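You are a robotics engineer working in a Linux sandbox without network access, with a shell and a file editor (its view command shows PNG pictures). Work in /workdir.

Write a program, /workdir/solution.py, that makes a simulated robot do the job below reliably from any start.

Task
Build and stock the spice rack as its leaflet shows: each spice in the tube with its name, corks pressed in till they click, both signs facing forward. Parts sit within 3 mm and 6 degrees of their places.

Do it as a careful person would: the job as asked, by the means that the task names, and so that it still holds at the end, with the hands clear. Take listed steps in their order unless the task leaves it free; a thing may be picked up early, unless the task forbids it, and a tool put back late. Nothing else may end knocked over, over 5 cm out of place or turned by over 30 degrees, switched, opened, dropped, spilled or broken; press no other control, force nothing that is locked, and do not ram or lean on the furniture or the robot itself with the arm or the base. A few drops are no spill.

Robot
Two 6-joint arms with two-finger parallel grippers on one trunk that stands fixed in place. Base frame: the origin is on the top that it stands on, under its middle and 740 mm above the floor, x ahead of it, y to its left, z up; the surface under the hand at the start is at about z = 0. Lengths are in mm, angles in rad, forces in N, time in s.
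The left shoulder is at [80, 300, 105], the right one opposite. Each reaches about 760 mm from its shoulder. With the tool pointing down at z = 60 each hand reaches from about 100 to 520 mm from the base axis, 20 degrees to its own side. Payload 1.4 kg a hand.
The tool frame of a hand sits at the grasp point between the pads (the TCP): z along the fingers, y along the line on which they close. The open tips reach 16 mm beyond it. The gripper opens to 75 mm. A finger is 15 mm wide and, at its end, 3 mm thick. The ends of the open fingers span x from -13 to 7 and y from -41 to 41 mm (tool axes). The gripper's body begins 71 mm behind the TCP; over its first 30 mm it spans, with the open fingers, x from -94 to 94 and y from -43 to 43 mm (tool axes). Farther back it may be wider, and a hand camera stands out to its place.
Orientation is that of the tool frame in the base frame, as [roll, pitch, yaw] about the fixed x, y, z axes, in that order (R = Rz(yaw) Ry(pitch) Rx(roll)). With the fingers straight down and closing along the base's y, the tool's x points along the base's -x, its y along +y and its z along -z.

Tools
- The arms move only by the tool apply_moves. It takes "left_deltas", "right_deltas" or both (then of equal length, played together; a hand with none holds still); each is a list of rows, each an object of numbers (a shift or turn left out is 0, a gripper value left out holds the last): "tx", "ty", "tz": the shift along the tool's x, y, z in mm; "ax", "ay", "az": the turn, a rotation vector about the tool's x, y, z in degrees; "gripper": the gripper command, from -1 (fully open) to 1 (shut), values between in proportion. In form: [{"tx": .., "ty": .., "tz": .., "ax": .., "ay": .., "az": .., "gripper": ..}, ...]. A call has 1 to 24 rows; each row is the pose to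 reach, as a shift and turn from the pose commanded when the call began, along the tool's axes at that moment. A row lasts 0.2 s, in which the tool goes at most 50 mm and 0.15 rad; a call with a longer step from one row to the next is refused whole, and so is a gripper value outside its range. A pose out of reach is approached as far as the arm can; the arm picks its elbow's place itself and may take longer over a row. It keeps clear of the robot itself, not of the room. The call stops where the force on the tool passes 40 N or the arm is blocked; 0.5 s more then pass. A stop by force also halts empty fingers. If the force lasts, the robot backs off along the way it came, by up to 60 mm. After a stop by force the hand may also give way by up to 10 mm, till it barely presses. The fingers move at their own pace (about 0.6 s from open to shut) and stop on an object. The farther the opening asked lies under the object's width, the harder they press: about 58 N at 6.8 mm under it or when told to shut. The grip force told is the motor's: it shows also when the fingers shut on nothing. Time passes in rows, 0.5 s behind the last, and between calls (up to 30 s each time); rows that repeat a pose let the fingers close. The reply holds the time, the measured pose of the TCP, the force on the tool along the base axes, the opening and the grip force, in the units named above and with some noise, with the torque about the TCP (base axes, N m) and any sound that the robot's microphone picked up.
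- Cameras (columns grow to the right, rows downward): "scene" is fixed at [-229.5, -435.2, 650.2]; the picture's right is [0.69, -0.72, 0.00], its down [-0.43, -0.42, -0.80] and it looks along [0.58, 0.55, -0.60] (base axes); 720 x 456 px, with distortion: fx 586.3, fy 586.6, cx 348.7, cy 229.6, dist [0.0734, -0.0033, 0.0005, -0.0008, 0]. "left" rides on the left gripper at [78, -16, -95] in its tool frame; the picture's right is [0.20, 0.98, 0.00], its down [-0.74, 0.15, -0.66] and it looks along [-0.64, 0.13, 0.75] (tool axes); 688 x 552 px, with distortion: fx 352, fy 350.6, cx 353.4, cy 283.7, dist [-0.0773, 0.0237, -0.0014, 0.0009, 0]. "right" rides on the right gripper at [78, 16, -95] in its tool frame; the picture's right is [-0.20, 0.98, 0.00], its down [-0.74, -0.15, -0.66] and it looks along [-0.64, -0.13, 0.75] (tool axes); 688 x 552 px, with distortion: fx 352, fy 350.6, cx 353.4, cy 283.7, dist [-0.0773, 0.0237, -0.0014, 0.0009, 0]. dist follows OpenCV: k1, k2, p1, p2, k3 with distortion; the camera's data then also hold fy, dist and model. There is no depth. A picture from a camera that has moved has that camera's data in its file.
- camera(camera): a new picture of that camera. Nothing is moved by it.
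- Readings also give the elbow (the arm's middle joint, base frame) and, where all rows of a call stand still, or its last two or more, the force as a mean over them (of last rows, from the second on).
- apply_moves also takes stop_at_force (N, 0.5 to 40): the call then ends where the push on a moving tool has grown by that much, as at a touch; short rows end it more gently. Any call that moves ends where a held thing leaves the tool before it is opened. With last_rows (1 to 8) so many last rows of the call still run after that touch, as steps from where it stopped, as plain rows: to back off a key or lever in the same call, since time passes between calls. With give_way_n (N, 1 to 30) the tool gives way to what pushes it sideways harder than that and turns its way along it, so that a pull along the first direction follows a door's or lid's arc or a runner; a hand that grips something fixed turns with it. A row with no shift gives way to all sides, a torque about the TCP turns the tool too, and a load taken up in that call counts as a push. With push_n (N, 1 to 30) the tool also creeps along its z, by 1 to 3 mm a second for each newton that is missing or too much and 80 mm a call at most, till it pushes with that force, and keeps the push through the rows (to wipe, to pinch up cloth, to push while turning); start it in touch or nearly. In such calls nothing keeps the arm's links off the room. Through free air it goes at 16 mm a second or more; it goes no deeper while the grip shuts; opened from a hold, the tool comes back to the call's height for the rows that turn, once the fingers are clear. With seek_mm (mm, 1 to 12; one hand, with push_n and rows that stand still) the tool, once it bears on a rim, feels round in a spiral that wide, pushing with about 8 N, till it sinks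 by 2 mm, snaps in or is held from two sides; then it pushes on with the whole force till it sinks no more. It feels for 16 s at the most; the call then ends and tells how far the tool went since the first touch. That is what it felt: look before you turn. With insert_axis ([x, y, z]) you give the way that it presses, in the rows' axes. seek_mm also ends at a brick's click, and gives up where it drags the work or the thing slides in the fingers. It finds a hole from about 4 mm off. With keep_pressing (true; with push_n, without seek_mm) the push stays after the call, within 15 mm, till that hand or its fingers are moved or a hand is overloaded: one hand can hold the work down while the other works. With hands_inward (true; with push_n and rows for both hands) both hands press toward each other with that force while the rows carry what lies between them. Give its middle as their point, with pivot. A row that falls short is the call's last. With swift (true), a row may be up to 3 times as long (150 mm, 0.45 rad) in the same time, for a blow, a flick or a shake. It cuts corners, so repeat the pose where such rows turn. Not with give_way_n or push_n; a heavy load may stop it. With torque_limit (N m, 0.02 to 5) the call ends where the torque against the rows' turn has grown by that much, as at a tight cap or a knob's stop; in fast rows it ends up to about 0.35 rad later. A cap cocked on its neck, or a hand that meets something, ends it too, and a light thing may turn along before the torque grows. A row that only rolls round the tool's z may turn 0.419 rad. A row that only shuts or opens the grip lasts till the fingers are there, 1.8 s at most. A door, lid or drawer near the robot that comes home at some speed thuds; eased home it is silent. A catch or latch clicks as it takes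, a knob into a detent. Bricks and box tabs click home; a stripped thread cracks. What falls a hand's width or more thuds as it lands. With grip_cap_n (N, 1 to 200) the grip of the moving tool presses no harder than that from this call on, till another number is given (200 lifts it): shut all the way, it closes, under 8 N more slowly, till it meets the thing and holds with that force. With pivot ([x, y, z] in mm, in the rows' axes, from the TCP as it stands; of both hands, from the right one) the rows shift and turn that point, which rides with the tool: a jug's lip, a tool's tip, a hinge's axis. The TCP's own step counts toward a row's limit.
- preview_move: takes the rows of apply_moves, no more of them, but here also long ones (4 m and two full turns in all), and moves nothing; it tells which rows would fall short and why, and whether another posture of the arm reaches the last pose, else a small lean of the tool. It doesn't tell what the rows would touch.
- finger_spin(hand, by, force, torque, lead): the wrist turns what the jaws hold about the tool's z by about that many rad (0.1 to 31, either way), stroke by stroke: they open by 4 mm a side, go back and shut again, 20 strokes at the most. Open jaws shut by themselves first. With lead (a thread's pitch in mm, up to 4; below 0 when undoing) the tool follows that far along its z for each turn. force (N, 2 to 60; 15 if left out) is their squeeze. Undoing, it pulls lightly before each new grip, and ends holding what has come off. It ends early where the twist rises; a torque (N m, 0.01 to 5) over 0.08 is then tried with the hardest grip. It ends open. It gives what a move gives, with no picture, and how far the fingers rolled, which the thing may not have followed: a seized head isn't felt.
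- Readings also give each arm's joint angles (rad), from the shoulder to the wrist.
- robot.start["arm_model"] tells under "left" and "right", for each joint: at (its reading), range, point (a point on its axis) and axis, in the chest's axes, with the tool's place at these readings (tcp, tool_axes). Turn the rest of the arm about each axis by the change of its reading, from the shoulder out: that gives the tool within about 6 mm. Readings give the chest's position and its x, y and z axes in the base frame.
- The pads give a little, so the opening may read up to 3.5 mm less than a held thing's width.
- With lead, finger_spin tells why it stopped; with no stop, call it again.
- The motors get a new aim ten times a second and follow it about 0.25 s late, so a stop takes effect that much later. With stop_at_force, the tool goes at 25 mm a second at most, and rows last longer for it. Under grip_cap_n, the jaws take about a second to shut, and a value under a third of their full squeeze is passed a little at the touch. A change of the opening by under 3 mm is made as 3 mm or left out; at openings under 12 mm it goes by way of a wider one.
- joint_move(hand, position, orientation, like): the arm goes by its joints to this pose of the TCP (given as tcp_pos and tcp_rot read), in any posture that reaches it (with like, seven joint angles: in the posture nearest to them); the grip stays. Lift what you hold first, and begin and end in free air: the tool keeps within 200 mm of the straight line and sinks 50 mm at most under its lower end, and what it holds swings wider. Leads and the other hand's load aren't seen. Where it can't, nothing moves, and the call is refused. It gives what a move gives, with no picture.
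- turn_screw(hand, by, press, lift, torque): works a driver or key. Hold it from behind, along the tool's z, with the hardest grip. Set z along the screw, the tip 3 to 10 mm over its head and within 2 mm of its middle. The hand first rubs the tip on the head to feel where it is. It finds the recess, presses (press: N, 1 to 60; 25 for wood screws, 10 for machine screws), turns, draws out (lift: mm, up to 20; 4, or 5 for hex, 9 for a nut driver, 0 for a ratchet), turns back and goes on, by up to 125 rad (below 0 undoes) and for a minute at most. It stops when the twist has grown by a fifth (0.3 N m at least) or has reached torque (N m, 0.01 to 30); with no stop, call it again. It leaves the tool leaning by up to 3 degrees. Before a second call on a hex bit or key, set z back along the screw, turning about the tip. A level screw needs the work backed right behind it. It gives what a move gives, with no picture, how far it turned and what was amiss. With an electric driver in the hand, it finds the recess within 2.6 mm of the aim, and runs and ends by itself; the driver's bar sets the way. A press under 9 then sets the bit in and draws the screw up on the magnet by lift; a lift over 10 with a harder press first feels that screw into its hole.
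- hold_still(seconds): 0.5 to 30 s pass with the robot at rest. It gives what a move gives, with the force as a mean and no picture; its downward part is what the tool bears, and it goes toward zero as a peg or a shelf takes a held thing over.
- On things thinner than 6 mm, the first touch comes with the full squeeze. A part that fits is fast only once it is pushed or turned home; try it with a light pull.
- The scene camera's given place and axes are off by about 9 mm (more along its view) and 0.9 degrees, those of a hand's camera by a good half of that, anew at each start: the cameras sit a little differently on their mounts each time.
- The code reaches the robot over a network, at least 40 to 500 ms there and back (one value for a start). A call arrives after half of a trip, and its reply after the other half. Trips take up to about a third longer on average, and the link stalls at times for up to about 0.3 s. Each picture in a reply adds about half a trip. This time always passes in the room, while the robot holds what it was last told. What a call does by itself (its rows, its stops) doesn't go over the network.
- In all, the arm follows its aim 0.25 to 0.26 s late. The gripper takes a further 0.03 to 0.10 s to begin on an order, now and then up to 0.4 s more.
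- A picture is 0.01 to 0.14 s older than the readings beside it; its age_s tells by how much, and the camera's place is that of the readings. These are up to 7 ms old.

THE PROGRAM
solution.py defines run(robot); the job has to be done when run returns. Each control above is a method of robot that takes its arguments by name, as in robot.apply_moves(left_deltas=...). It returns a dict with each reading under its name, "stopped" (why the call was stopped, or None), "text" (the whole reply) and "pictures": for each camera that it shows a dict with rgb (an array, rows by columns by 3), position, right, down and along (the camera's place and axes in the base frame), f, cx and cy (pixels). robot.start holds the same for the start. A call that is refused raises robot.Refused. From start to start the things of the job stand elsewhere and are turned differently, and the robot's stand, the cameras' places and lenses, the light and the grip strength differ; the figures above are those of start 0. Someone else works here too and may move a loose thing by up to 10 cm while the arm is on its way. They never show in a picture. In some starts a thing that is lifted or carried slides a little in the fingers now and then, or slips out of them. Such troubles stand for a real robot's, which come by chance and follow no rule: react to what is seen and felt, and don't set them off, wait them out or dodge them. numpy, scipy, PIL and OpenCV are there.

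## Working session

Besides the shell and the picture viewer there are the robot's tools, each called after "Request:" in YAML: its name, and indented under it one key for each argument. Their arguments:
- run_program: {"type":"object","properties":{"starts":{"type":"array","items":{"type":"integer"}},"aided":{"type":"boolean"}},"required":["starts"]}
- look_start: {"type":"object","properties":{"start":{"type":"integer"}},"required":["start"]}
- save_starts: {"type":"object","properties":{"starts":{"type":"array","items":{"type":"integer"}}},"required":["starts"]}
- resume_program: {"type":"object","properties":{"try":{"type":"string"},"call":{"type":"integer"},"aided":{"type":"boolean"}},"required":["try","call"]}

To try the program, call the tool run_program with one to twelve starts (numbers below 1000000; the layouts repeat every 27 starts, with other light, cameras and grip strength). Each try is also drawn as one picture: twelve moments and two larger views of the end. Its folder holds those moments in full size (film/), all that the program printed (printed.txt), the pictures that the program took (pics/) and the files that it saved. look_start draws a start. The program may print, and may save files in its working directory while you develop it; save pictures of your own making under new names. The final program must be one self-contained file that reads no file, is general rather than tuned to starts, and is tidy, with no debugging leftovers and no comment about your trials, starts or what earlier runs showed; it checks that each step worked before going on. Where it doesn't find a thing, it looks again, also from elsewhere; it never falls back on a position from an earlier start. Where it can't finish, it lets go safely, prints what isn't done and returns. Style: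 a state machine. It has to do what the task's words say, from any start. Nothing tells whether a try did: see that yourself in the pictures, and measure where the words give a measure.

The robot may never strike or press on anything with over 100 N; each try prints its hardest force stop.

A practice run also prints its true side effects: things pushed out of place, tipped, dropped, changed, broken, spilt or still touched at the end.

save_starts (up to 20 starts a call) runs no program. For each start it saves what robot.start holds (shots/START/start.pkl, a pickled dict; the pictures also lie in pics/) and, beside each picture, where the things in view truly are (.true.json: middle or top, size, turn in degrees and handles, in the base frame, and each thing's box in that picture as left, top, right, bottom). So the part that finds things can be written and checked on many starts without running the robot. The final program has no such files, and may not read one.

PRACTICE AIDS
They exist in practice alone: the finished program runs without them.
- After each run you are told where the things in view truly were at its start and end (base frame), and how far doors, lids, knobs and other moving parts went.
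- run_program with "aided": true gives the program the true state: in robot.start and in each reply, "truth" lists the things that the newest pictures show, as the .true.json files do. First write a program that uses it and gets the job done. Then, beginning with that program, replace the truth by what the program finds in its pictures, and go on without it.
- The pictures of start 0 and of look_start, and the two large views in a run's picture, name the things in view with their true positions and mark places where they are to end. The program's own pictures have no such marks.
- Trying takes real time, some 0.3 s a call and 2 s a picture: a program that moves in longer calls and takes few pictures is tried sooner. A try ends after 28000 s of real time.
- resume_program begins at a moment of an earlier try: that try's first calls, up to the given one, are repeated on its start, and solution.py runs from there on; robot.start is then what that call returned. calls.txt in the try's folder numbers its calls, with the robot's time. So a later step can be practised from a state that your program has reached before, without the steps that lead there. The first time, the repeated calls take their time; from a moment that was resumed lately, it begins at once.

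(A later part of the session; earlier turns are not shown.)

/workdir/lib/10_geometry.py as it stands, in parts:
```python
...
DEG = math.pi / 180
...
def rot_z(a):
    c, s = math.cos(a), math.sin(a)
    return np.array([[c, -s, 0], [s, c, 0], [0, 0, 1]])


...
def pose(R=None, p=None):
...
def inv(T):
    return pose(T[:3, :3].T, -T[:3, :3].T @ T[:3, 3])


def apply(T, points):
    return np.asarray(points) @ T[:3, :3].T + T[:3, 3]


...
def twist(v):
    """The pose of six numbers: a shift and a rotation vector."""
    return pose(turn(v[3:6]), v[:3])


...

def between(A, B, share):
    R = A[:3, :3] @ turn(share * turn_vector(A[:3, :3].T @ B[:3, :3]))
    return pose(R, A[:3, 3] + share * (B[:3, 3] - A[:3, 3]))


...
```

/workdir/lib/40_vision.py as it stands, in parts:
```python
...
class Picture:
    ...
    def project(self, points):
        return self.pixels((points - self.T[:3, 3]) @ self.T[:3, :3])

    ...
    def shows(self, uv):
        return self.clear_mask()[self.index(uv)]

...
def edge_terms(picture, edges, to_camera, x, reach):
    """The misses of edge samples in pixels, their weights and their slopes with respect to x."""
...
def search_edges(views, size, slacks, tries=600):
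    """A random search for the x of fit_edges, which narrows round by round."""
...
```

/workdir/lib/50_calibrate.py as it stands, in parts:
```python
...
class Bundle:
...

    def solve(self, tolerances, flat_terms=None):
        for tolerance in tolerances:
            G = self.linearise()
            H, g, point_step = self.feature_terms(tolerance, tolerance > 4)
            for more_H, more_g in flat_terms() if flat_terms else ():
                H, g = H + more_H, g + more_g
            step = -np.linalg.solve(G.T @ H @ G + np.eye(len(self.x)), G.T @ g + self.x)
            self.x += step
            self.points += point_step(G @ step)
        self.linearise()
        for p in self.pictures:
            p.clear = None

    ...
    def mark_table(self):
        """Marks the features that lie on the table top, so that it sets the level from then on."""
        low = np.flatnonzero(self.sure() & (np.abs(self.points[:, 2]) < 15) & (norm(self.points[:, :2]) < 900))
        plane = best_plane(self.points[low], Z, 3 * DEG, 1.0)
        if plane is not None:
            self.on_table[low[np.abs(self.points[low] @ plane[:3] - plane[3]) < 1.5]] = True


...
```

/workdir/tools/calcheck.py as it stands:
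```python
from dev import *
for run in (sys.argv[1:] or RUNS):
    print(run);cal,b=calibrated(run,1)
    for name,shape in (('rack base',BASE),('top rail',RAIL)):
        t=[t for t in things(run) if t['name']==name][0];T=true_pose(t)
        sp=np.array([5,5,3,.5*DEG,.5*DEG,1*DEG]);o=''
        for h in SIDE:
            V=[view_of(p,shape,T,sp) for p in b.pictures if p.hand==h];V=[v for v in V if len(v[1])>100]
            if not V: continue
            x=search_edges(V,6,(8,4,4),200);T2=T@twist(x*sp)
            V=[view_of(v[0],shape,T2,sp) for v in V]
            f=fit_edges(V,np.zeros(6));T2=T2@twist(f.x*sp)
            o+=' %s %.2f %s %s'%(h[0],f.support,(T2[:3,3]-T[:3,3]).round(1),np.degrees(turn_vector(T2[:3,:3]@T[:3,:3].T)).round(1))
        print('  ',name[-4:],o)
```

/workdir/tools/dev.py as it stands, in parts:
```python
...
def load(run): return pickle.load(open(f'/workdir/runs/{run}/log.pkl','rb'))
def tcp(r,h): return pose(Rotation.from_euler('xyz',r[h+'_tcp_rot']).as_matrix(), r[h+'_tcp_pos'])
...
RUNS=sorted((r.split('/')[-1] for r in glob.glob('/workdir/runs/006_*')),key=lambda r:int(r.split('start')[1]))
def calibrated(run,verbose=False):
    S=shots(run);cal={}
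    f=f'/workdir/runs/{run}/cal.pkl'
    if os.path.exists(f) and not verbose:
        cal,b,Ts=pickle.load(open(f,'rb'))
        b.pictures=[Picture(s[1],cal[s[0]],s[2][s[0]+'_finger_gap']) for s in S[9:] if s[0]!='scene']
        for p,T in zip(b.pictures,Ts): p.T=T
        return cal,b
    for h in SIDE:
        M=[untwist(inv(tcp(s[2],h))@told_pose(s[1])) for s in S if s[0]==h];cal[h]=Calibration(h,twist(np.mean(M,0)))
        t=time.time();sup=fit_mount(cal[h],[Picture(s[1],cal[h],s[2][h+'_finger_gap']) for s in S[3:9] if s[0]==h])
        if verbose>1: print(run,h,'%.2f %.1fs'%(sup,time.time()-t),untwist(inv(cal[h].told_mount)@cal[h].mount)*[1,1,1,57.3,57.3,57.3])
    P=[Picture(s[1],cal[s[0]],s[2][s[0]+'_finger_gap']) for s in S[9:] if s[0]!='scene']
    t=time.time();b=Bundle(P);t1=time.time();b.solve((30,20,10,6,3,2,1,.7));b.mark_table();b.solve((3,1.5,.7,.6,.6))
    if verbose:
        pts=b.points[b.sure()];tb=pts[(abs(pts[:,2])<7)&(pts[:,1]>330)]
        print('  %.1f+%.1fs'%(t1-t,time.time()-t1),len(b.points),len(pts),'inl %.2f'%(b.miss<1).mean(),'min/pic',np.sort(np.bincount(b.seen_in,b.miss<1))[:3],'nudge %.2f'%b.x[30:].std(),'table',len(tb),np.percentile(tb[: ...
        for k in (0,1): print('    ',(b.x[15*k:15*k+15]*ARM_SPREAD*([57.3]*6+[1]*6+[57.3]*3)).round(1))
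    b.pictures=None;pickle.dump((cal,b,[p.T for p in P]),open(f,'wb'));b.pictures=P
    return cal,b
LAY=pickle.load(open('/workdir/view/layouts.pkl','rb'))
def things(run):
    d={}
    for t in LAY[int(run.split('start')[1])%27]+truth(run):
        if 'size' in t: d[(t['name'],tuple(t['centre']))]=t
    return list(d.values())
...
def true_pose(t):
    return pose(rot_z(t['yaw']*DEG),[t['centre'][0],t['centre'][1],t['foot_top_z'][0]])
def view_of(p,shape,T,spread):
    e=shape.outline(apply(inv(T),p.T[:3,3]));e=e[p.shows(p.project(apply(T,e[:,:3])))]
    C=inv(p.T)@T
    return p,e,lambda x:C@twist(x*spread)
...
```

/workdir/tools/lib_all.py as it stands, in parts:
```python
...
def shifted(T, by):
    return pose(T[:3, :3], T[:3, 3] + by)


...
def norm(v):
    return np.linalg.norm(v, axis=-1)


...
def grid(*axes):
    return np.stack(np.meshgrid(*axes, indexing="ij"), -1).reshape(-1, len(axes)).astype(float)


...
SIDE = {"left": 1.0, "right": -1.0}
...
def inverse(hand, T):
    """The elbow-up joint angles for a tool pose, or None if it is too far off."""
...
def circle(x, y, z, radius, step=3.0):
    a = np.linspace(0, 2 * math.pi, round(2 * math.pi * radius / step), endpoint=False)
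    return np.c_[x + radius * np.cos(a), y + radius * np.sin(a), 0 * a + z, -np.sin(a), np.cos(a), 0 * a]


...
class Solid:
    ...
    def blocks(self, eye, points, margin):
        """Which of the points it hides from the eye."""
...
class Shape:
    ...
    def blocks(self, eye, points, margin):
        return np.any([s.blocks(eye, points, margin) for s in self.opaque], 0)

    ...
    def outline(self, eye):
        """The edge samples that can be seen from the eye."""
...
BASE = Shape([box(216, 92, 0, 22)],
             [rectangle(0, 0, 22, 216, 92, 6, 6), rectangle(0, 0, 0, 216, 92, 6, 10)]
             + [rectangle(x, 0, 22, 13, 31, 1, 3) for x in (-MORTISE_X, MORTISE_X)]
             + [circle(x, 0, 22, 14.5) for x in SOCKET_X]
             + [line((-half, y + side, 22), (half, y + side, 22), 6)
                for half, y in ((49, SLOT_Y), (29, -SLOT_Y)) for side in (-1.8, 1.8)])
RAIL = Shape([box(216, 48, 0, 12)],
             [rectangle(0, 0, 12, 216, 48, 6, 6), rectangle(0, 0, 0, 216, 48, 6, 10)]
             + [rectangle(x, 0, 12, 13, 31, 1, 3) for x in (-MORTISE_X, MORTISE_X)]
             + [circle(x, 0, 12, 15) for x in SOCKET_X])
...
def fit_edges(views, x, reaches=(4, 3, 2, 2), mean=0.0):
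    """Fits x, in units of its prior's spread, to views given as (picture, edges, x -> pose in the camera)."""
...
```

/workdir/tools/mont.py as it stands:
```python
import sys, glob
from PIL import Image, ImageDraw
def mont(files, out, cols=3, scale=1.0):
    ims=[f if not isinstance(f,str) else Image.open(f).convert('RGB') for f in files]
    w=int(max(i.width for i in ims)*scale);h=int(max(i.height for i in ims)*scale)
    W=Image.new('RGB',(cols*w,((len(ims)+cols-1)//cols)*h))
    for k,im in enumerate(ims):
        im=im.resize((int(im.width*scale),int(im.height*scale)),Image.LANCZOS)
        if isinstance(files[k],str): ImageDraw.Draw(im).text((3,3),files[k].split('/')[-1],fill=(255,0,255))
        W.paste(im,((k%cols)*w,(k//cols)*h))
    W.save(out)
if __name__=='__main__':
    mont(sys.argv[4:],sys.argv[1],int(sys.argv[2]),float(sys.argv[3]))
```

View /workdir/view/a.png

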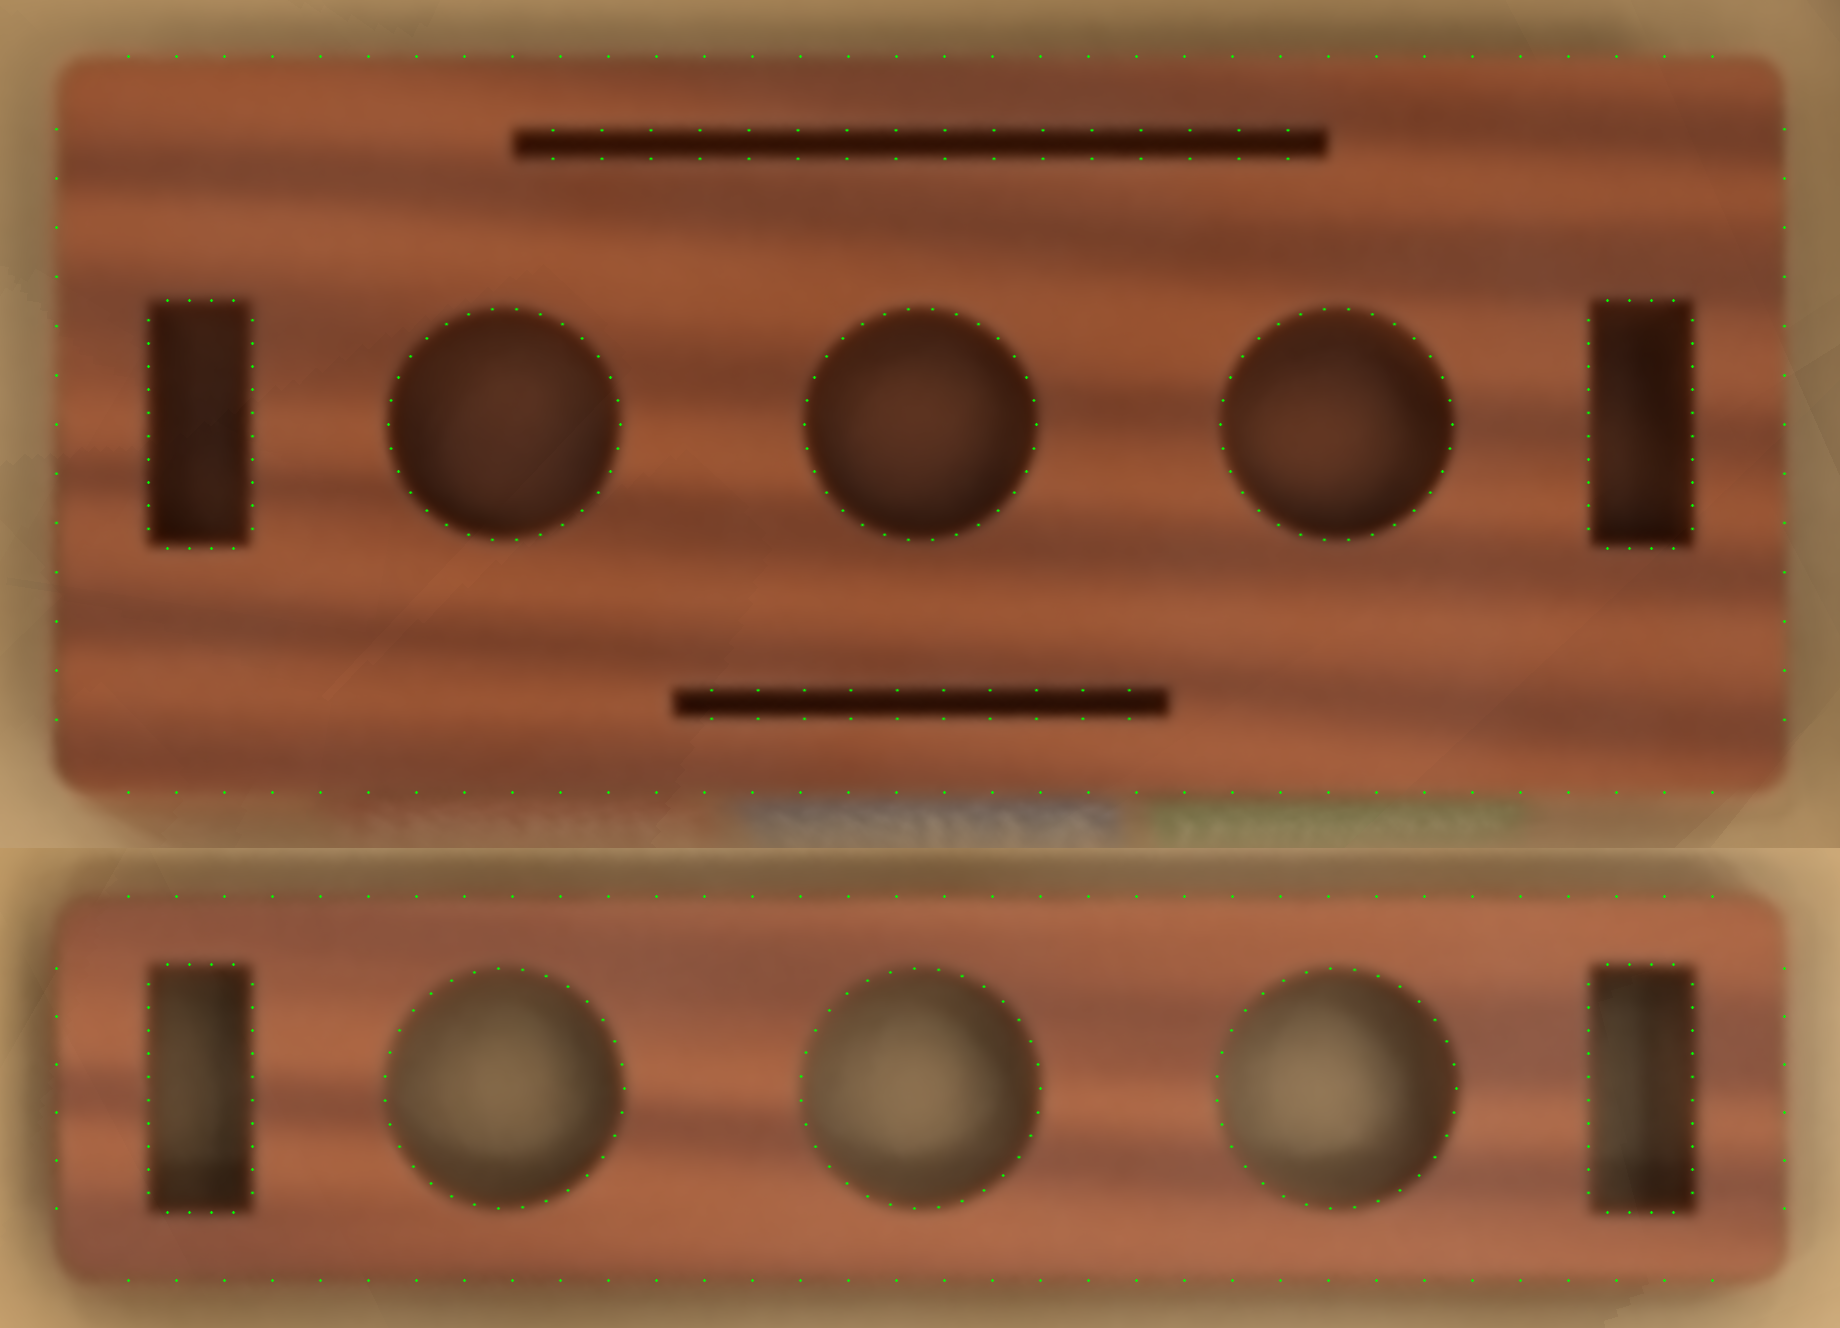

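```bash
cd /workdir && python - <<'E'
p='lib/50_calibrate.py';s=open(p).read()
s=s.replace('''    def solve(self, tolerances, flat_terms=None):
''','''    def level_terms(self, part, reach):
        """The normal equations from the edges of a part that lies on the table, and how to move it after a step."""
        size = 6 * len(self.pictures)
        H, g = np.diag(np.r_[np.zeros(size), 0.01, 0.01, 100]), np.zeros(size + 3)
        for n, p in enumerate(self.pictures):
            edges = visible_edges(p, part.shape, part.T, ())
            if len(edges) < 60:
                continue
            miss, weight, J = edge_terms(p, edges, lambda x: inv(p.T @ twist(x[:6])) @ slid(part.T, x[6:]), np.zeros(9), reach)
            w = 0.7 * weight / (1 + (miss / (0.35 * reach)) ** 2) ** 2
            at = np.r_[6 * n + np.arange(6), size + np.arange(3)]
            H[np.ix_(at, at)] += (J.T * w) @ J
            g[at] -= J.T @ (w * miss)
        K = np.linalg.solve(H[size:, size:], np.c_[H[size:, :size], g[size:]])
        return H[:size, :size] - H[:size, size:] @ K[:, :-1], g[:size] - H[:size, size:] @ K[:, -1], K

    def solve(self, tolerances, flat_parts=()):
''')
s=s.replace('''            for more_H, more_g in flat_terms() if flat_terms else ():
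                H, g = H + more_H, g + more_g
''','''            levels = [self.level_terms(part, min(8, 3 * tolerance)) for part in flat_parts]
            H, g = H + sum(terms[0] for terms in levels), g + sum(terms[1] for terms in levels)
''')
s=s.replace('''            self.points += point_step(G @ step)
''','''            self.points += point_step(G @ step)
            for part, (_, _, K) in zip(flat_parts, levels):
                part.T = slid(part.T, -K @ np.r_[G @ step, 1])
''')
open(p,'w').write(s)
p='lib/10_geometry.py';s=open(p).read()
s=s.replace('''def between(A''','''def slid(T, v):
    """A pose moved in its own x and y, and turned about its z."""
    return T @ pose(rot_z(v[2]), (v[0], v[1], 0))


def between(A''')
open(p,'w').write(s)
p='lib/40_vision.py';s=open(p).read()
s+='''
def in_sight(picture, points, others):
    """Which points the picture shows, with neither the hand nor one of the other things in the way."""
    eye = picture.T[:3, 3]
    seen = picture.shows(picture.project(points))
    for other in others:
        if seen.any() and other.shape.opaque:
            into = inv(other.T)
            seen &= ~other.shape.blocks(apply(into, eye), apply(into, points), 0.3)
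    return seen


def visible_edges(picture, shape, T, others):
    edges = shape.outline(apply(inv(T), picture.T[:3, 3]))
    return edges[in_sight(picture, apply(T, edges[:, :3]), others)]

'''
open(p,'w').write(s)
p='tools/dev.py';s=open(p).read()
s=s.replace("b.mark_table();b.solve((3,1.5,.7,.6,.6))","""b.mark_table();b.solve((3,1.5,.7))
    from types import SimpleNamespace as NS
    flats=[]
    for name,shape in (('rack base',BASE),('top rail',RAIL)):
        T=true_pose([t for t in things(run) if t['name']==name][0]);sp=np.array([5,5,3,.5*DEG,.5*DEG,1*DEG])
        V=[view_of(p,shape,T,sp) for p in P];V=[v for v in V if len(v[1])>100];x=search_edges(V,6,(8,4,4),200)*sp
        flats.append(NS(shape=shape,T=slid(T,x[[0,1,5]])))
    b.solve((3,3,2,2,1.5,1,1,.7,.7,.7),flats)""")
open(p,'w').write(s)
E
export OMP_NUM_THREADS=1 OPENBLAS_NUM_THREADS=1; sed -i 's/PYTHONDONTWRITEBYTECODE=1/OMP_NUM_THREADS=1 OPENBLAS_NUM_THREADS=1 PYTHONDONTWRITEBYTECODE=1/' tools/py
tools/py tools/calcheck.py 006_start{0,1,2,3,6,9} > /tmp/o1.txt & sleep 1; tools/py tools/calcheck.py 006_start{11,13,16,19,21,23} > /tmp/o2.txt; wait; cat /tmp/o1.txt /tmp/o2.txt
```

```text
006_start0
  4.8+7.1s 912 721 inl 0.88 min/pic [ 4. 17. 55.] nudge 1.20 table 254 [-0.09  0.    0.08]
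     [ 0.1 -0.   0.2 -1.6 -0.2 -0.7  0.4  0.7 -0.7  1.1  0.1 -1.4 -0.1 -0.3 -0. ]
     [ 0.5 -0.4 -0.5  3.1  1.8 -3.1 -0.4 -0.7  0.1 -0.1  0.  -0.4  0.2 -0.2 -0.1]
   base  l 0.79 [ 1.  -0.1 -0.3] [-0.2  0.8  0.1] r 0.81 [ 1.  -0.2 -0.4] [-0.   0.6  0.1]
   rail  l 0.87 [ 0.6 -0.1  0.7] [ 0.2  0.2 -0.3] r 0.86 [ 0.7 -0.3  0.1] [-0.   0.3 -0.3]
006_start1
  4.9+7.1s 851 665 inl 0.86 min/pic [ 0. 49. 71.] nudge 1.00 table 151 [-0.05  0.02  0.09]
     [ 0.8 -0.5  0.3  4.4  2.4 -0.2  0.   0.   1.3  0.6  0.1 -1.5 -0.1 -0.6 -0.1]
     [-0.7  0.2 -1.1  1.3 -1.5  2.9 -0.  -0.  -0.7  0.3  0.2 -0.3  0.2 -0.3 -0.1]
   base  l 0.75 [ 1.2  0.6 -0.4] [ 0.   0.6 -0.1] r 0.78 [ 1.1  0.8 -0.4] [ 0.3  0.5 -0. ]
   rail  l 0.69 [0.9 1.1 0.2] [ 0.1  0.4 -0.2] r 0.85 [1.1 0.9 0.3] [ 0.   0.4 -0.2]
006_start2
  4.9+7.3s 919 721 inl 0.87 min/pic [10. 31. 58.] nudge 0.95 table 192 [-0.1  -0.01  0.07]
     [ 1.1 -0.  -0.2  0.6  3.3 -2.3  0.7  0.9  1.   0.6 -0.  -0.7 -0.2 -0.5  0. ]
     [ 0.1 -0.1 -0.7  1.7  1.2 -4.6 -0.7 -0.9  1.2  0.  -0.  -0.6  0.1 -0.4 -0. ]
   base  l 0.78 [ 0.1  1.9 -0.8] [ 0.1  0.6 -0.1] r 0.76 [ 0.4  3.1 -1.4] [0.3 0.5 0.1]
   rail  l 0.83 [0.1 2.2 0.7] [-0.2  0.3 -0. ] r 0.81 [0.1 1.9 0.3] [0.1 0.5 0.1]
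006_start3
  4.4+6.0s 1095 854 inl 0.85 min/pic [ 0.  1. 19.] nudge 1.28 table 55 [0.06 0.26 1.4 ]
     [-0.5  0.5 -1.2 -3.5 -3.7  1.4 -0.1  1.8 -1.   0.7 -0.  -1.3 -0.2 -0.4  0.1]
     [ 0.4 -0.8 -0.7  6.   0.8  1.2  0.1 -1.8 -5.1 -0.1  0.2 -0.3  0.1 -0.4 -0.1]
   base  l 0.76 [-0.8  1.3 -0.4] [0.5 0.4 0.2] r 0.54 [-0.1 -0.4 -2.7] [ 0.5 -0.2 -0.2]
   rail  l 0.73 [-1.4  1.1  0.1] [ 0.3  0.3 -0.5] r 0.47 [-1.5 -3.3 -1.3] [ 0.5  0.1 -0.3]
006_start6
  3.8+6.1s 812 621 inl 0.87 min/pic [ 0. 27. 36.] nudge 0.68 table 45 [-0.87 -0.02  0.11]
     [ 0.5  0.4 -0.6 -1.7  2.3 -2.9  0.5  1.2  1.3  1.  -0.  -0.3 -0.2 -0.4  0. ]
     [ 0.2 -0.2 -0.7  1.3  0.7 -2.2 -0.5 -1.2  1.3  0.4 -0.1 -0.2  0.2 -0.1  0.1]
   base  l 0.70 [ 1.6  1.7 -0.4] [0.1 1.  0.3] r 0.79 [ 1.5  1.5 -0.5] [0.1 0.2 0.4]
   rail  l 0.79 [0.5 1.4 0.7] [-0.1 -0.1 -0.2] r 0.76 [ 0.6  3.9 -1.4] [0.3 0.3 0.1]
006_start9
  5.2+6.9s 1088 875 inl 0.87 min/pic [ 0. 46. 52.] nudge 1.49 table 124 [-0.15 -0.03  0.05]
     [ 0.6  0.1 -1.3  4.4  2.3  0.1 -0.1 -0.1  1.9 -0.1 -0.1 -0.4 -0.1 -0.5  0.1]
     [-0.7 -0.1 -2.  -0.3 -1.9  1.   0.1  0.1  1.3  1.   0.4 -0.3 -0.2 -0.1 -0.3]
   base  l 0.80 [0.4 1.2 0.2] [ 0.   0.5 -0.3] r 0.78 [ 0.6  0.8 -0.5] [ 0.1  0.3 -0.1]
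   rail  l 0.78 [0.3 2.4 0.3] [-0.1  0.3 -0.9] r 0.73 [ 0.   2.7 -0.1] [-0.1 -0.  -0.7]
006_start11
  4.9+6.3s 926 726 inl 0.85 min/pic [ 0. 27. 29.] nudge 0.71 table 107 [-0.05 -0.    0.06]
     [ 0.1 -0.2 -0.2 -2.8 -0.4 -2.   0.1  1.   0.1  0.6  0.  -0.9 -0.1 -0.3 -0. ]
     [ 0.1 -0.2 -1.1  3.1  0.8 -0.5 -0.1 -1.   0.1  0.1 -0.1 -0.2  0.2 -0.2  0.1]
   base  l 0.85 [ 1.6  1.1 -0.3] [ 0.1  0.3 -0.1] r 0.74 [ 2.2  1.8 -1. ] [ 0.3  0.1 -0.2]
   rail  l 0.89 [0.4 0.9 0.2] [ 0.1 -0.1  0.3] r 0.78 [ 1.   2.9 -1.7] [0.3 0.4 0.4]
006_start13
  5.6+7.0s 1008 765 inl 0.85 min/pic [ 9. 43. 48.] nudge 0.94 table 180 [-0.11 -0.04  0.06]
     [ 0.6 -0.2 -0.5  2.4  2.7  0.5  0.4  0.7  1.2  0.4 -0.  -1.1 -0.3 -0.8  0. ]
     [ 0.1 -0.3 -1.2 -1.2  1.5 -2.5 -0.4 -0.7  2.1  0.4 -0.2 -0.4  0.1 -0.2  0.1]
   base  l 0.75 [ 0.5  0.9 -0.2] [-0.1  0.5  0.1] r 0.78 [ 0.5  0.9 -0.4] [-0.1  0.1 -0.1]
   rail  l 0.80 [0.4 0.8 0.5] [-0.3 -0.3 -0.1] r 0.82 [ 0.5  0.7 -0.2] [-0.1  0.1  0. ]
006_start16
  4.6+6.4s 904 726 inl 0.87 min/pic [ 2. 11. 35.] nudge 0.72 table 19 [-1.85 -0.66 -0.53]
     [ 0.9  0.4 -1.   1.6  2.9 -1.9  0.1  1.4  0.3  0.1 -0.1 -0.7 -0.1 -0.1  0.1]
     [-0.7  0.5 -0.9 -0.1 -1.9  0.8 -0.1 -1.4  0.   0.6  0.2 -0.4  0.1 -0.4 -0.1]
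   base  l 0.82 [-1.1  1.9 -0.1] [-0.   0.8 -0.4] r 0.62 [-0.4  6.3 -1.5] [-0.3  0.4 -0.9]
   rail  l 0.82 [-2.5  4.1  1.4] [0.1 0.5 0.2] r 0.49 [-2.8  4.9  0.1] [ 0.1  0.2 -0.7]
006_start19
  5.1+7.1s 998 809 inl 0.88 min/pic [10. 57. 72.] nudge 1.31 table 239 [-0.08  0.    0.08]
     [ 0.2  0.3 -0.9  1.9  1.4  2.2  0.  -0.  -0.2  1.  -0.1 -1.2 -0.1 -0.4  0.1]
     [-0.2  0.1 -2.3 -0.3 -0.5  3.2 -0.   0.   2.   0.7  0.1 -0.5 -0.1 -0.1 -0.1]
   base  l 0.82 [-0.5 -1.  -0.5] [-0.2  0.6 -0. ] r 0.72 [-0.4 -1.1 -1. ] [0.  0.5 0.1]
   rail  l 0.84 [-0.5 -0.4  0.5] [-0.2  0.  -0. ] r 0.75 [-0.5 -0.5 -0.1] [-0.   0.6 -0. ]
006_start21
  4.4+7.0s 878 717 inl 0.88 min/pic [15. 29. 58.] nudge 1.23 table 305 [-0.11 -0.01  0.09]
     [ 0.5  0.4 -0.8  3.   1.6  0.  -0.1  0.8 -0.5  0.9 -0.  -1.1 -0.3 -0.3  0. ]
     [-0.7  0.4 -1.1  1.8 -1.5 -1.2  0.1 -0.8 -0.5  0.6  0.3  0.3  0.1 -0.2 -0.3]
   base  l 0.76 [ 0.4  0.8 -0.5] [ 0.   0.9 -0.2] r 0.81 [ 0.4  0.8 -0.8] [0.3 0.7 0. ]
   rail  l 0.83 [-0.4  0.6  0.3] [-0.2  0.1  0.1] r 0.85 [-0.3  0.7  0.1] [0.2 0.1 0.2]
006_start23
  4.1+6.1s 737 570 inl 0.86 min/pic [ 6. 24. 26.] nudge 0.85 table 37 [-0.05  0.03  0.09]
     [ 0.9  0.  -0.1  2.3  2.4  0.   0.3  1.   0.9  0.4  0.2 -0.5 -0.1 -0.1 -0.1]
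     [-0.4 -0.  -0.9  2.9 -0.8  0.2 -0.3 -1.1  0.2  0.4  0.  -0.1  0.3 -0.  -0. ]
   base  l 0.83 [ 0.4  2.4 -0.2] [0.1 0.6 0. ] r 0.77 [ 1.1  3.4 -1. ] [0.4 0.1 0.2]
   rail  l 0.91 [-0.2  3.3  0.5] [0.2 0.6 0.3] r 0.63 [0.1 2.5 0.3] [-0.2  0.3  0.2]
```

```bash
cd /workdir && cat >> tools/dev.py <<'E'
def ang(r,h='left'):
    q=np.array(r[h+'_joint angles']);sg=-SIDE[h];return np.array([sg*q[0],q[1],q[3],q[4],sg*(q[5]-math.pi/2),sg*q[6]])
E
cat > /tmp/a.py <<'E'
from dev import *
L=load('007_start11')
print(L[4][1]['text'])
C=None;prev=None
for tag,r in L:
    if 'C' in r: C=r['C']
    if C is None or 'left_tcp_pos' not in r or tag=='hold' and prev=='hold': continue
    prev=tag
    if tag=='jm' and r['t']>60: break
    print(tag,r['t'],np.degrees(ang(r)-inverse('left',C)),tcp(r,'left')[:3,3]-C[:3,3],r['left_force'])
E
tools/py /tmp/a.py | awk 'NR<8 || NR>80 || NR%2==0' | cut -c1-400
```

```text
t: 5.4
left_tcp_pos: [370.3, 82.4, 151.1]
left_tcp_rot: [2.941, 0.335, 1.971]
left_force: [-3.8, 4.8, -2.5]
left_wrist_torque: [-0.06, 0.01, -0.13]
left_finger_gap: 75.0
left_gripper_force: 0.0
left_joint angles: [0.672, 0.201, 0.0, 1.515, 1.037, 1.592, -0.468]
right_tcp_pos: [202.1, -468.7, 260.5]
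right_force: [0.1, -0.8, 1.0]
right_finger_gap: 75.0
right_joint angles: [-0.873, -0.442, 0.0, 1.67, 1.299, 1.567, -0.007]
chest position: [0.1, 0.1, 105.1]
jm 5.4 [ 0.06 -0.49  0.48 -0.29  0.12  0.12] [-0.98  0.36  1.1 ] [-3.8, 4.8, -2.5]
step0 11.7 [ 0.01 -0.53  0.48 -0.25  0.22  0.07] [-1.18  0.36  0.8 ] [-1.8, 1.7, -0.5]
step0 13.8 [-0.09 -0.3   0.29 -0.29  0.18 -0.02] [-0.68 -0.54  0.  ] [-2.4, 1.4, -1.5]
step0 15.8 [-0.07 -0.36  0.51 -0.33  0.14 -0.11] [-1.28 -0.24 -0.5 ] [-2.1, 1.5, -1.0]
step0 17.9 [-0.17 -0.31  0.33 -0.25  0.1  -0.2 ] [-0.98 -0.94  0.9 ] [-0.8, 0.1, -1.2]
step0 19.9 [-0.06 -0.26  0.21 -0.25  0.1  -0.2 ] [-0.58 -1.04  0.3 ] [0.6, 0.1, 0.1]
step0 22.0 [-0.07 -0.08 -0.01 -0.21  0.14 -0.11] [ 0.12 -1.44  0.3 ] [0.4, -0.9, 0.4]
step0 24.0 [ 0.03  0.1  -0.11 -0.18  0.18 -0.02] [ 0.92 -1.24  0.  ] [2.7, -0.4, 1.7]
step0 26.0 [ 0.01  0.28 -0.21 -0.14  0.22  0.07] [ 0.82 -1.34 -0.6 ] [2.6, -2.4, 2.4]
step0 28.1 [-0.    0.4  -0.31 -0.1   0.25  0.05] [ 1.42 -1.44 -0.2 ] [2.1, -2.1, 0.8]
step0 30.1 [ 0.22  0.23 -0.24 -0.07  0.29  0.15] [ 1.72 -0.34 -0.3 ] [1.7, -1.4, 1.3]
step0 32.1 [ 0.2   0.35 -0.28 -0.15  0.22  0.13] [ 1.42 -0.34 -0.4 ] [2.7, -1.6, 1.2]
step0 34.1 [ 0.2   0.12 -0.05 -0.15  0.22  0.13] [ 0.92 -0.14 -0.8 ] [2.1, -0.8, 1.0]
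step0 36.2 [ 0.1   0.06  0.16 -0.07  0.18  0.03] [ 0.02 -0.14 -0.8 ] [0.5, 0.4, 0.7]
step0 38.1 [-0.   -0.12  0.38 -0.1   0.14 -0.06] [-0.68  0.26 -0.8 ] [-0.4, 0.0, -0.3]
step1 40.2 [-0.   -0.02 -0.   -0.1   0.1  -0.17] [-0.08 -0.64  0.5 ] [-1.9, 1.5, -0.2]
step1 42.2 [-0.13  0.12 -0.18 -0.07  0.05 -0.28] [ 0.12 -1.44  0.5 ] [-2.0, 0.8, -0.1]
step1 44.4 [-0.14  0.15 -0.23 -0.04  0.12 -0.4 ] [ 0.32 -1.84  0.4 ] [2.8, -2.8, 2.8]
step1 46.4 [-0.1   0.29 -0.   -0.12  0.07 -0.29] [-0.38 -1.24 -1.1 ] [1.8, -2.4, 0.6]
step1 48.4 [-0.15  0.29 -0.   -0.12  0.07 -0.29] [-0.38 -1.24 -1.2 ] [1.7, -1.5, 1.0]
step1 50.5 [-0.03  0.15  0.17 -0.15  0.12 -0.17] [-0.48 -0.34 -1.2 ] [0.7, -1.0, -0.5]
step1 52.5 [-0.01  0.    0.34 -0.19  0.05 -0.06] [-0.58 -0.14 -1.3 ] [-0.8, -0.4, -0.3]
step1 54.5 [ 0.11 -0.14  0.51 -0.22  0.1  -0.05] [-0.78  0.46 -1.3 ] [-0.9, 0.6, -0.9]
step1 56.5 [ 0.13 -0.28  0.46 -0.25  0.14  0.07] [-0.58  1.26 -0.6 ] [-0.2, 1.6, -0.5]
step1 58.5 [ 0.14 -0.42  0.63 -0.29  0.19  0.07] [-0.88  1.86 -0.6 ] [-2.7, 3.5, -3.4]
step1 60.6 [ 0.26 -0.39  0.4  -0.21  0.24  0.18] [-0.28  1.46  0.2 ] [-1.0, 1.8, -0.9]
step1 62.7 [ 0.26 -0.16  0.   -0.21  0.24  0.13] [0.72 0.46 0.9 ] [-1.8, 0.9, -1.8]
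step1 64.7 [ 0.14 -0.02 -0.06 -0.17  0.19  0.01] [ 0.72 -0.24  0.7 ] [1.3, -0.4, 1.7]
step1 66.7 [-0.05  0.12 -0.23 -0.14  0.14 -0.11] [ 0.52 -1.34  0.7 ] [0.6, -0.8, 0.5]
step2 68.8 [-0.11  0.18  0.1  -0.12  0.12 -0.17] [-0.58 -1.14 -1.9 ] [-2.6, 3.0, -2.9]
step2 70.9 [-0.05  0.16  0.35 -0.36  0.12 -0.17] [-0.18 -0.64 -2.7 ] [-0.4, -0.3, -1.0]
step2 72.0 [-0.05  0.15 -0.04 -0.3   0.12 -0.17] [ 0.42 -1.14 -0.9 ] [0.2, -0.7, -0.6]
step2 73.0 [-0.05  0.14  0.09 -0.42  0.12 -0.17] [ 0.52 -1.04 -1.4 ] [-0.9, 1.4, -0.3]
step2 74.0 [ 0.18  0.01  0.34 -0.53  0.12 -0.11] [ 0.92 -0.34 -1.6 ] [3.5, -3.3, 1.4]
step2 75.0 [-0.05  0.11  0.18 -0.31  0.12 -0.17] [ 0.12 -0.94 -1.4 ] [-1.8, 1.2, -1.0]
step2 76.1 [ 0.06  0.1   0.31 -0.37  0.12 -0.17] [ 0.02 -0.54 -1.7 ] [-1.0, 1.1, -0.6]
step2 77.1 [ 0.06  0.11  0.18 -0.25  0.12 -0.17] [ 0.12 -0.44 -1.3 ] [-0.3, -0.2, 0.8]
step2 78.1 [-0.11  0.12  0.05 -0.13  0.06 -0.17] [-0.68 -1.34 -0.8 ] [3.3, -1.6, 1.9]
step2 79.1 [ 0.06  0.14 -0.08 -0.02  0.12 -0.17] [ 0.12 -0.44 -0.4 ] [-0.2, -0.3, 0.6]
step2 80.1 [ 0.06  0.15 -0.21  0.1   0.12 -0.17] [ 0.32 -0.34  0.  ] [0.1, -1.0, 0.8]
step2 81.1 [ 0.06  0.16 -0.34  0.22  0.12 -0.17] [ 0.32 -0.34  0.5 ] [0.3, -1.2, 1.0]
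step2 82.2 [-0.11  0.17 -0.18  0.16  0.12 -0.17] [-0.78 -1.04  0.4 ] [3.9, -2.2, 1.6]
step2 83.2 [ 0.06  0.18 -0.42  0.28  0.12 -0.17] [-0.08 -0.44  0.7 ] [1.6, -1.0, 1.1]
step2 84.2 [ 0.18  0.19 -0.2   0.17  0.12 -0.11] [ 0.22  0.36 -0.1 ] [-0.4, -0.1, 0.6]
step2 85.2 [ 0.06  0.2  -0.27  0.28  0.12 -0.17] [-0.48 -0.14 -0.4 ] [1.6, -1.0, 1.8]
step2 86.2 [ 0.06  0.21  0.12 -0.    0.12 -0.17] [-0.48  0.06 -1.6 ] [1.2, -0.1, 1.0]
step2 87.2 [-0.05  0.22 -0.01  0.11  0.12 -0.17] [-0.78 -0.44 -1.1 ] [-0.1, -1.0, 0.1]
step2 88.2 [-0.05  0.23 -0.14  0.06  0.12 -0.17] [ 0.12 -0.54 -0.7 ] [1.0, -0.6, 1.3]
step2 89.2 [-0.11  0.13 -0.15  0.17  0.12 -0.17] [-0.78 -0.94 -0.2 ] [5.3, -3.6, 3.7]
step2 90.2 [ 0.06  0.14  0.01  0.    0.12 -0.17] [-0.38 -0.04 -1.7 ] [2.1, -0.7, 0.9]
step2 91.3 [ 0.06  0.13  0.14 -0.11  0.12 -0.17] [-0.28  0.16 -2.2 ] [0.0, -0.1, -0.2]
step2 92.3 [-0.05  0.12  0.26 -0.23  0.12 -0.17] [-0.68 -0.34 -2.6 ] [-0.2, -1.1, 0.3]
step2 93.3 [-0.05  0.11  0.39 -0.29  0.12 -0.17] [-0.88 -0.44 -3.1 ] [-0.3, 0.5, -1.5]
step2 94.3 [-0.05  0.1   0.52 -0.4   0.12 -0.17] [-0.88 -0.44 -3.6 ] [-0.3, 0.7, -1.3]
step2 95.3 [-0.05  0.09  0.47 -0.29  0.12 -0.17] [-0.38 -0.34 -2.8 ] [-1.0, 0.7, -0.7]
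step2 96.3 [-0.05  0.08  0.6  -0.41  0.12 -0.17] [-0.58 -0.64 -3.3 ] [0.7, 0.6, -1.1]
hold 99.2 [-0.05  0.08  0.48 -0.41  0.12 -0.17] [-0.58 -0.64 -3.1 ] [0.1, -0.1, -1.5]
big 100.2 [ 0.06  0.14 -0.03 -0.12  0.12 -0.17] [ 0.02 -0.54 -0.5 ] [7.0, -5.6, 3.4]
hold 101.9 [ 0.06  0.14  0.08 -0.12  0.12 -0.17] [ 0.02 -0.54 -1.  ] [2.4, -1.5, 1.5]
big 105.7 [ 0.18 -0.09  0.66 -0.41  0.12 -0.11] [-0.38  1.16 -2.6 ] [-3.5, 0.7, -4.1]
hold 107.4 [ 0.06 -0.09  0.66 -0.41  0.12 -0.11] [-0.58  0.86 -2.6 ] [0.3, -1.0, 0.0]
big 111.2 [ 0.18  0.03 -0.09  0.08 -0.06 -0.1 ] [0.52 0.86 0.4 ] [1.8, -3.9, 3.1]
hold 113.0 [ 0.07  0.03 -0.09  0.08 -0.18 -0.1 ] [0.42 1.06 0.2 ] [1.1, -2.0, 1.5]
big 116.8 [ 0.35 -0.21  0.25 -0.29  0.23  0.18] [1.02 1.36 0.1 ] [-4.4, 3.0, -3.2]
hold 118.5 [ 0.29 -0.32  0.25 -0.41  0.35  0.18] [0.82 0.96 0.2 ] [-1.3, 2.1, -1.1]
big 122.5 [ 0.32  0.47 -0.26 -0.04  0.36  0.32] [ 2.32 -0.24 -1.4 ] [6.5, -4.0, 3.4]
hold 124.3 [ 0.38  0.59 -0.26 -0.04  0.47  0.32] [ 2.22 -0.14 -1.8 ] [1.7, -1.7, 1.0]
big 128.1 [-0.11 -0.21  0.48 -0.41 -0.17 -0.28] [-0.28 -0.24 -0.4 ] [-1.6, 0.0, 1.4]
hold 129.9 [-0.11 -0.21  0.48 -0.41 -0.28 -0.39] [-0.28 -0.14 -0.2 ] [-1.6, 0.9, -0.7]
```

```bash
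cd /workdir && cat >> tools/dev.py <<'E'
def rectify(p,F,ext,res):
    xs=np.arange(ext[0],ext[1],res);ys=np.arange(ext[3],ext[2],-res);P=apply(F,np.stack([*np.meshgrid(xs,ys),np.zeros((len(ys),len(xs)))],-1))
    uv=p.project(P).astype(np.float32);im=cv2.remap(p.rgb,uv[...,0],uv[...,1],cv2.INTER_CUBIC).astype(np.float32);im[~p.shows(uv)]=np.nan;return im
def ruled(im,ext,res,step=10):
    im=np.nan_to_num(im).astype(np.uint8).copy()
    for x in np.arange(np.ceil(ext[0]/step)*step,ext[1],step):
        u=int(round((x-ext[0])/res));cv2.putText(im,'%d'%x,(u-8,12),0,0.35,(0,0,255))
        for y in np.arange(np.ceil(ext[2]/step)*step,ext[3],step):
            v=int(round((ext[3]-y)/res));cv2.circle(im,(u,v),1,(0,255,255),-1)
            if x<ext[0]+step: cv2.putText(im,'%d'%y,(2,v+3),0,0.35,(0,0,255))
    return Image.fromarray(im)
warnings.simplefilter('ignore')
E
cat > /tmp/a.py <<'E'
from dev import *
print('sign yaws',[[int(t['yaw']) for t in LAY[s] if 'sign' in t['name'] or t['name']=='rack base'] for s in range(27)])
C=[];St=[];Fs=[]
for run in RUNS:
    cal,b=calibrated(run);th=things(run)
    t=[t for t in th if t['name']=='rack base'][0];T=true_pose(t);sp=np.array([4,4,.1,.01*DEG,.01*DEG,1*DEG])
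    V=[view_of(p,BASE,T,sp) for p in b.pictures];f=fit_edges([v for v in V if len(v[1])>100],np.zeros(6),(8,6,4,3,2));off=(T@twist(f.x*sp))[:3,3]-T[:3,3]
    ups=[t for t in th if t['name']=='rack upright']
    for t in ups:
        T=shifted(true_pose(t),off)
        for p in b.pictures:
            e=apply(inv(T),p.T[:3,3]);s=np.sign(e[0])
            if p.shows(p.project(apply(T,grid([0],[-30,30],[0,80])))).all():
                C.append((norm(e)**2/abs(e[0]),p,T@pose(np.c_[Y,Z,X],[6*s,0,0])))
    if len(ups)==2 and run[9:] in('1','2'):
        T=shifted(true_pose(ups[0]),off);T[:3,3]=np.r_[(np.array(ups[0]['centre'])+ups[1]['centre'])[:2]/2,18]+off;ext=(-75,75,-100,110)
        St.append(ruled(np.nanmedian([rectify(p,T,ext,.35) for p in b.pictures if norm(p.T[:3,3]-T[:3,3])<400],0),ext,.35))
        t=[t for t in th if 'vanilla' in t['name']][0];T=shifted(true_pose(t),off);T[2,3]=18;ext=(-105,35,-140,140)
        Fs.append(ruled(np.nanmedian([rectify(p,T,ext,.47) for p in b.pictures if norm(p.T[:3,3]-T[:3,3])<400],0),ext,.47,20))
C.sort(key=lambda c:c[0]);ext=(-35,35,-5,85)
mont([ruled(rectify(c[1],c[2],ext,.15),ext,.15) for c in C[:8:2]]+St+Fs,'/workdir/view/a.png',4)
E
tools/py /tmp/a.py
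```

```text
sign yaws [[-81, -82, -82], [-78, -78, -78], [-75, -87, -87], [-99, -90, -90], [-84, -90, -90], [-91, -90, -90], [-107, -91], [-87, -84, -84], [-100, -88, -88], [-110, -90, -90], [-97, -87, -87], [-94, -89, -89], [-92, -101, -101], [-93, -86, -86], [-91, -90, -90], [-88, -90, -90], [-93, -90, -90], [-96, -95, -95], [-93, -95, -95], [82, -96, -96], [-86, -97, -97], [-101, -92, -92], [-86, -92, -92], [-94, -100, -100], [-77, -90, -90], [-95, -90, -90], [-104, -75, -75]]
```

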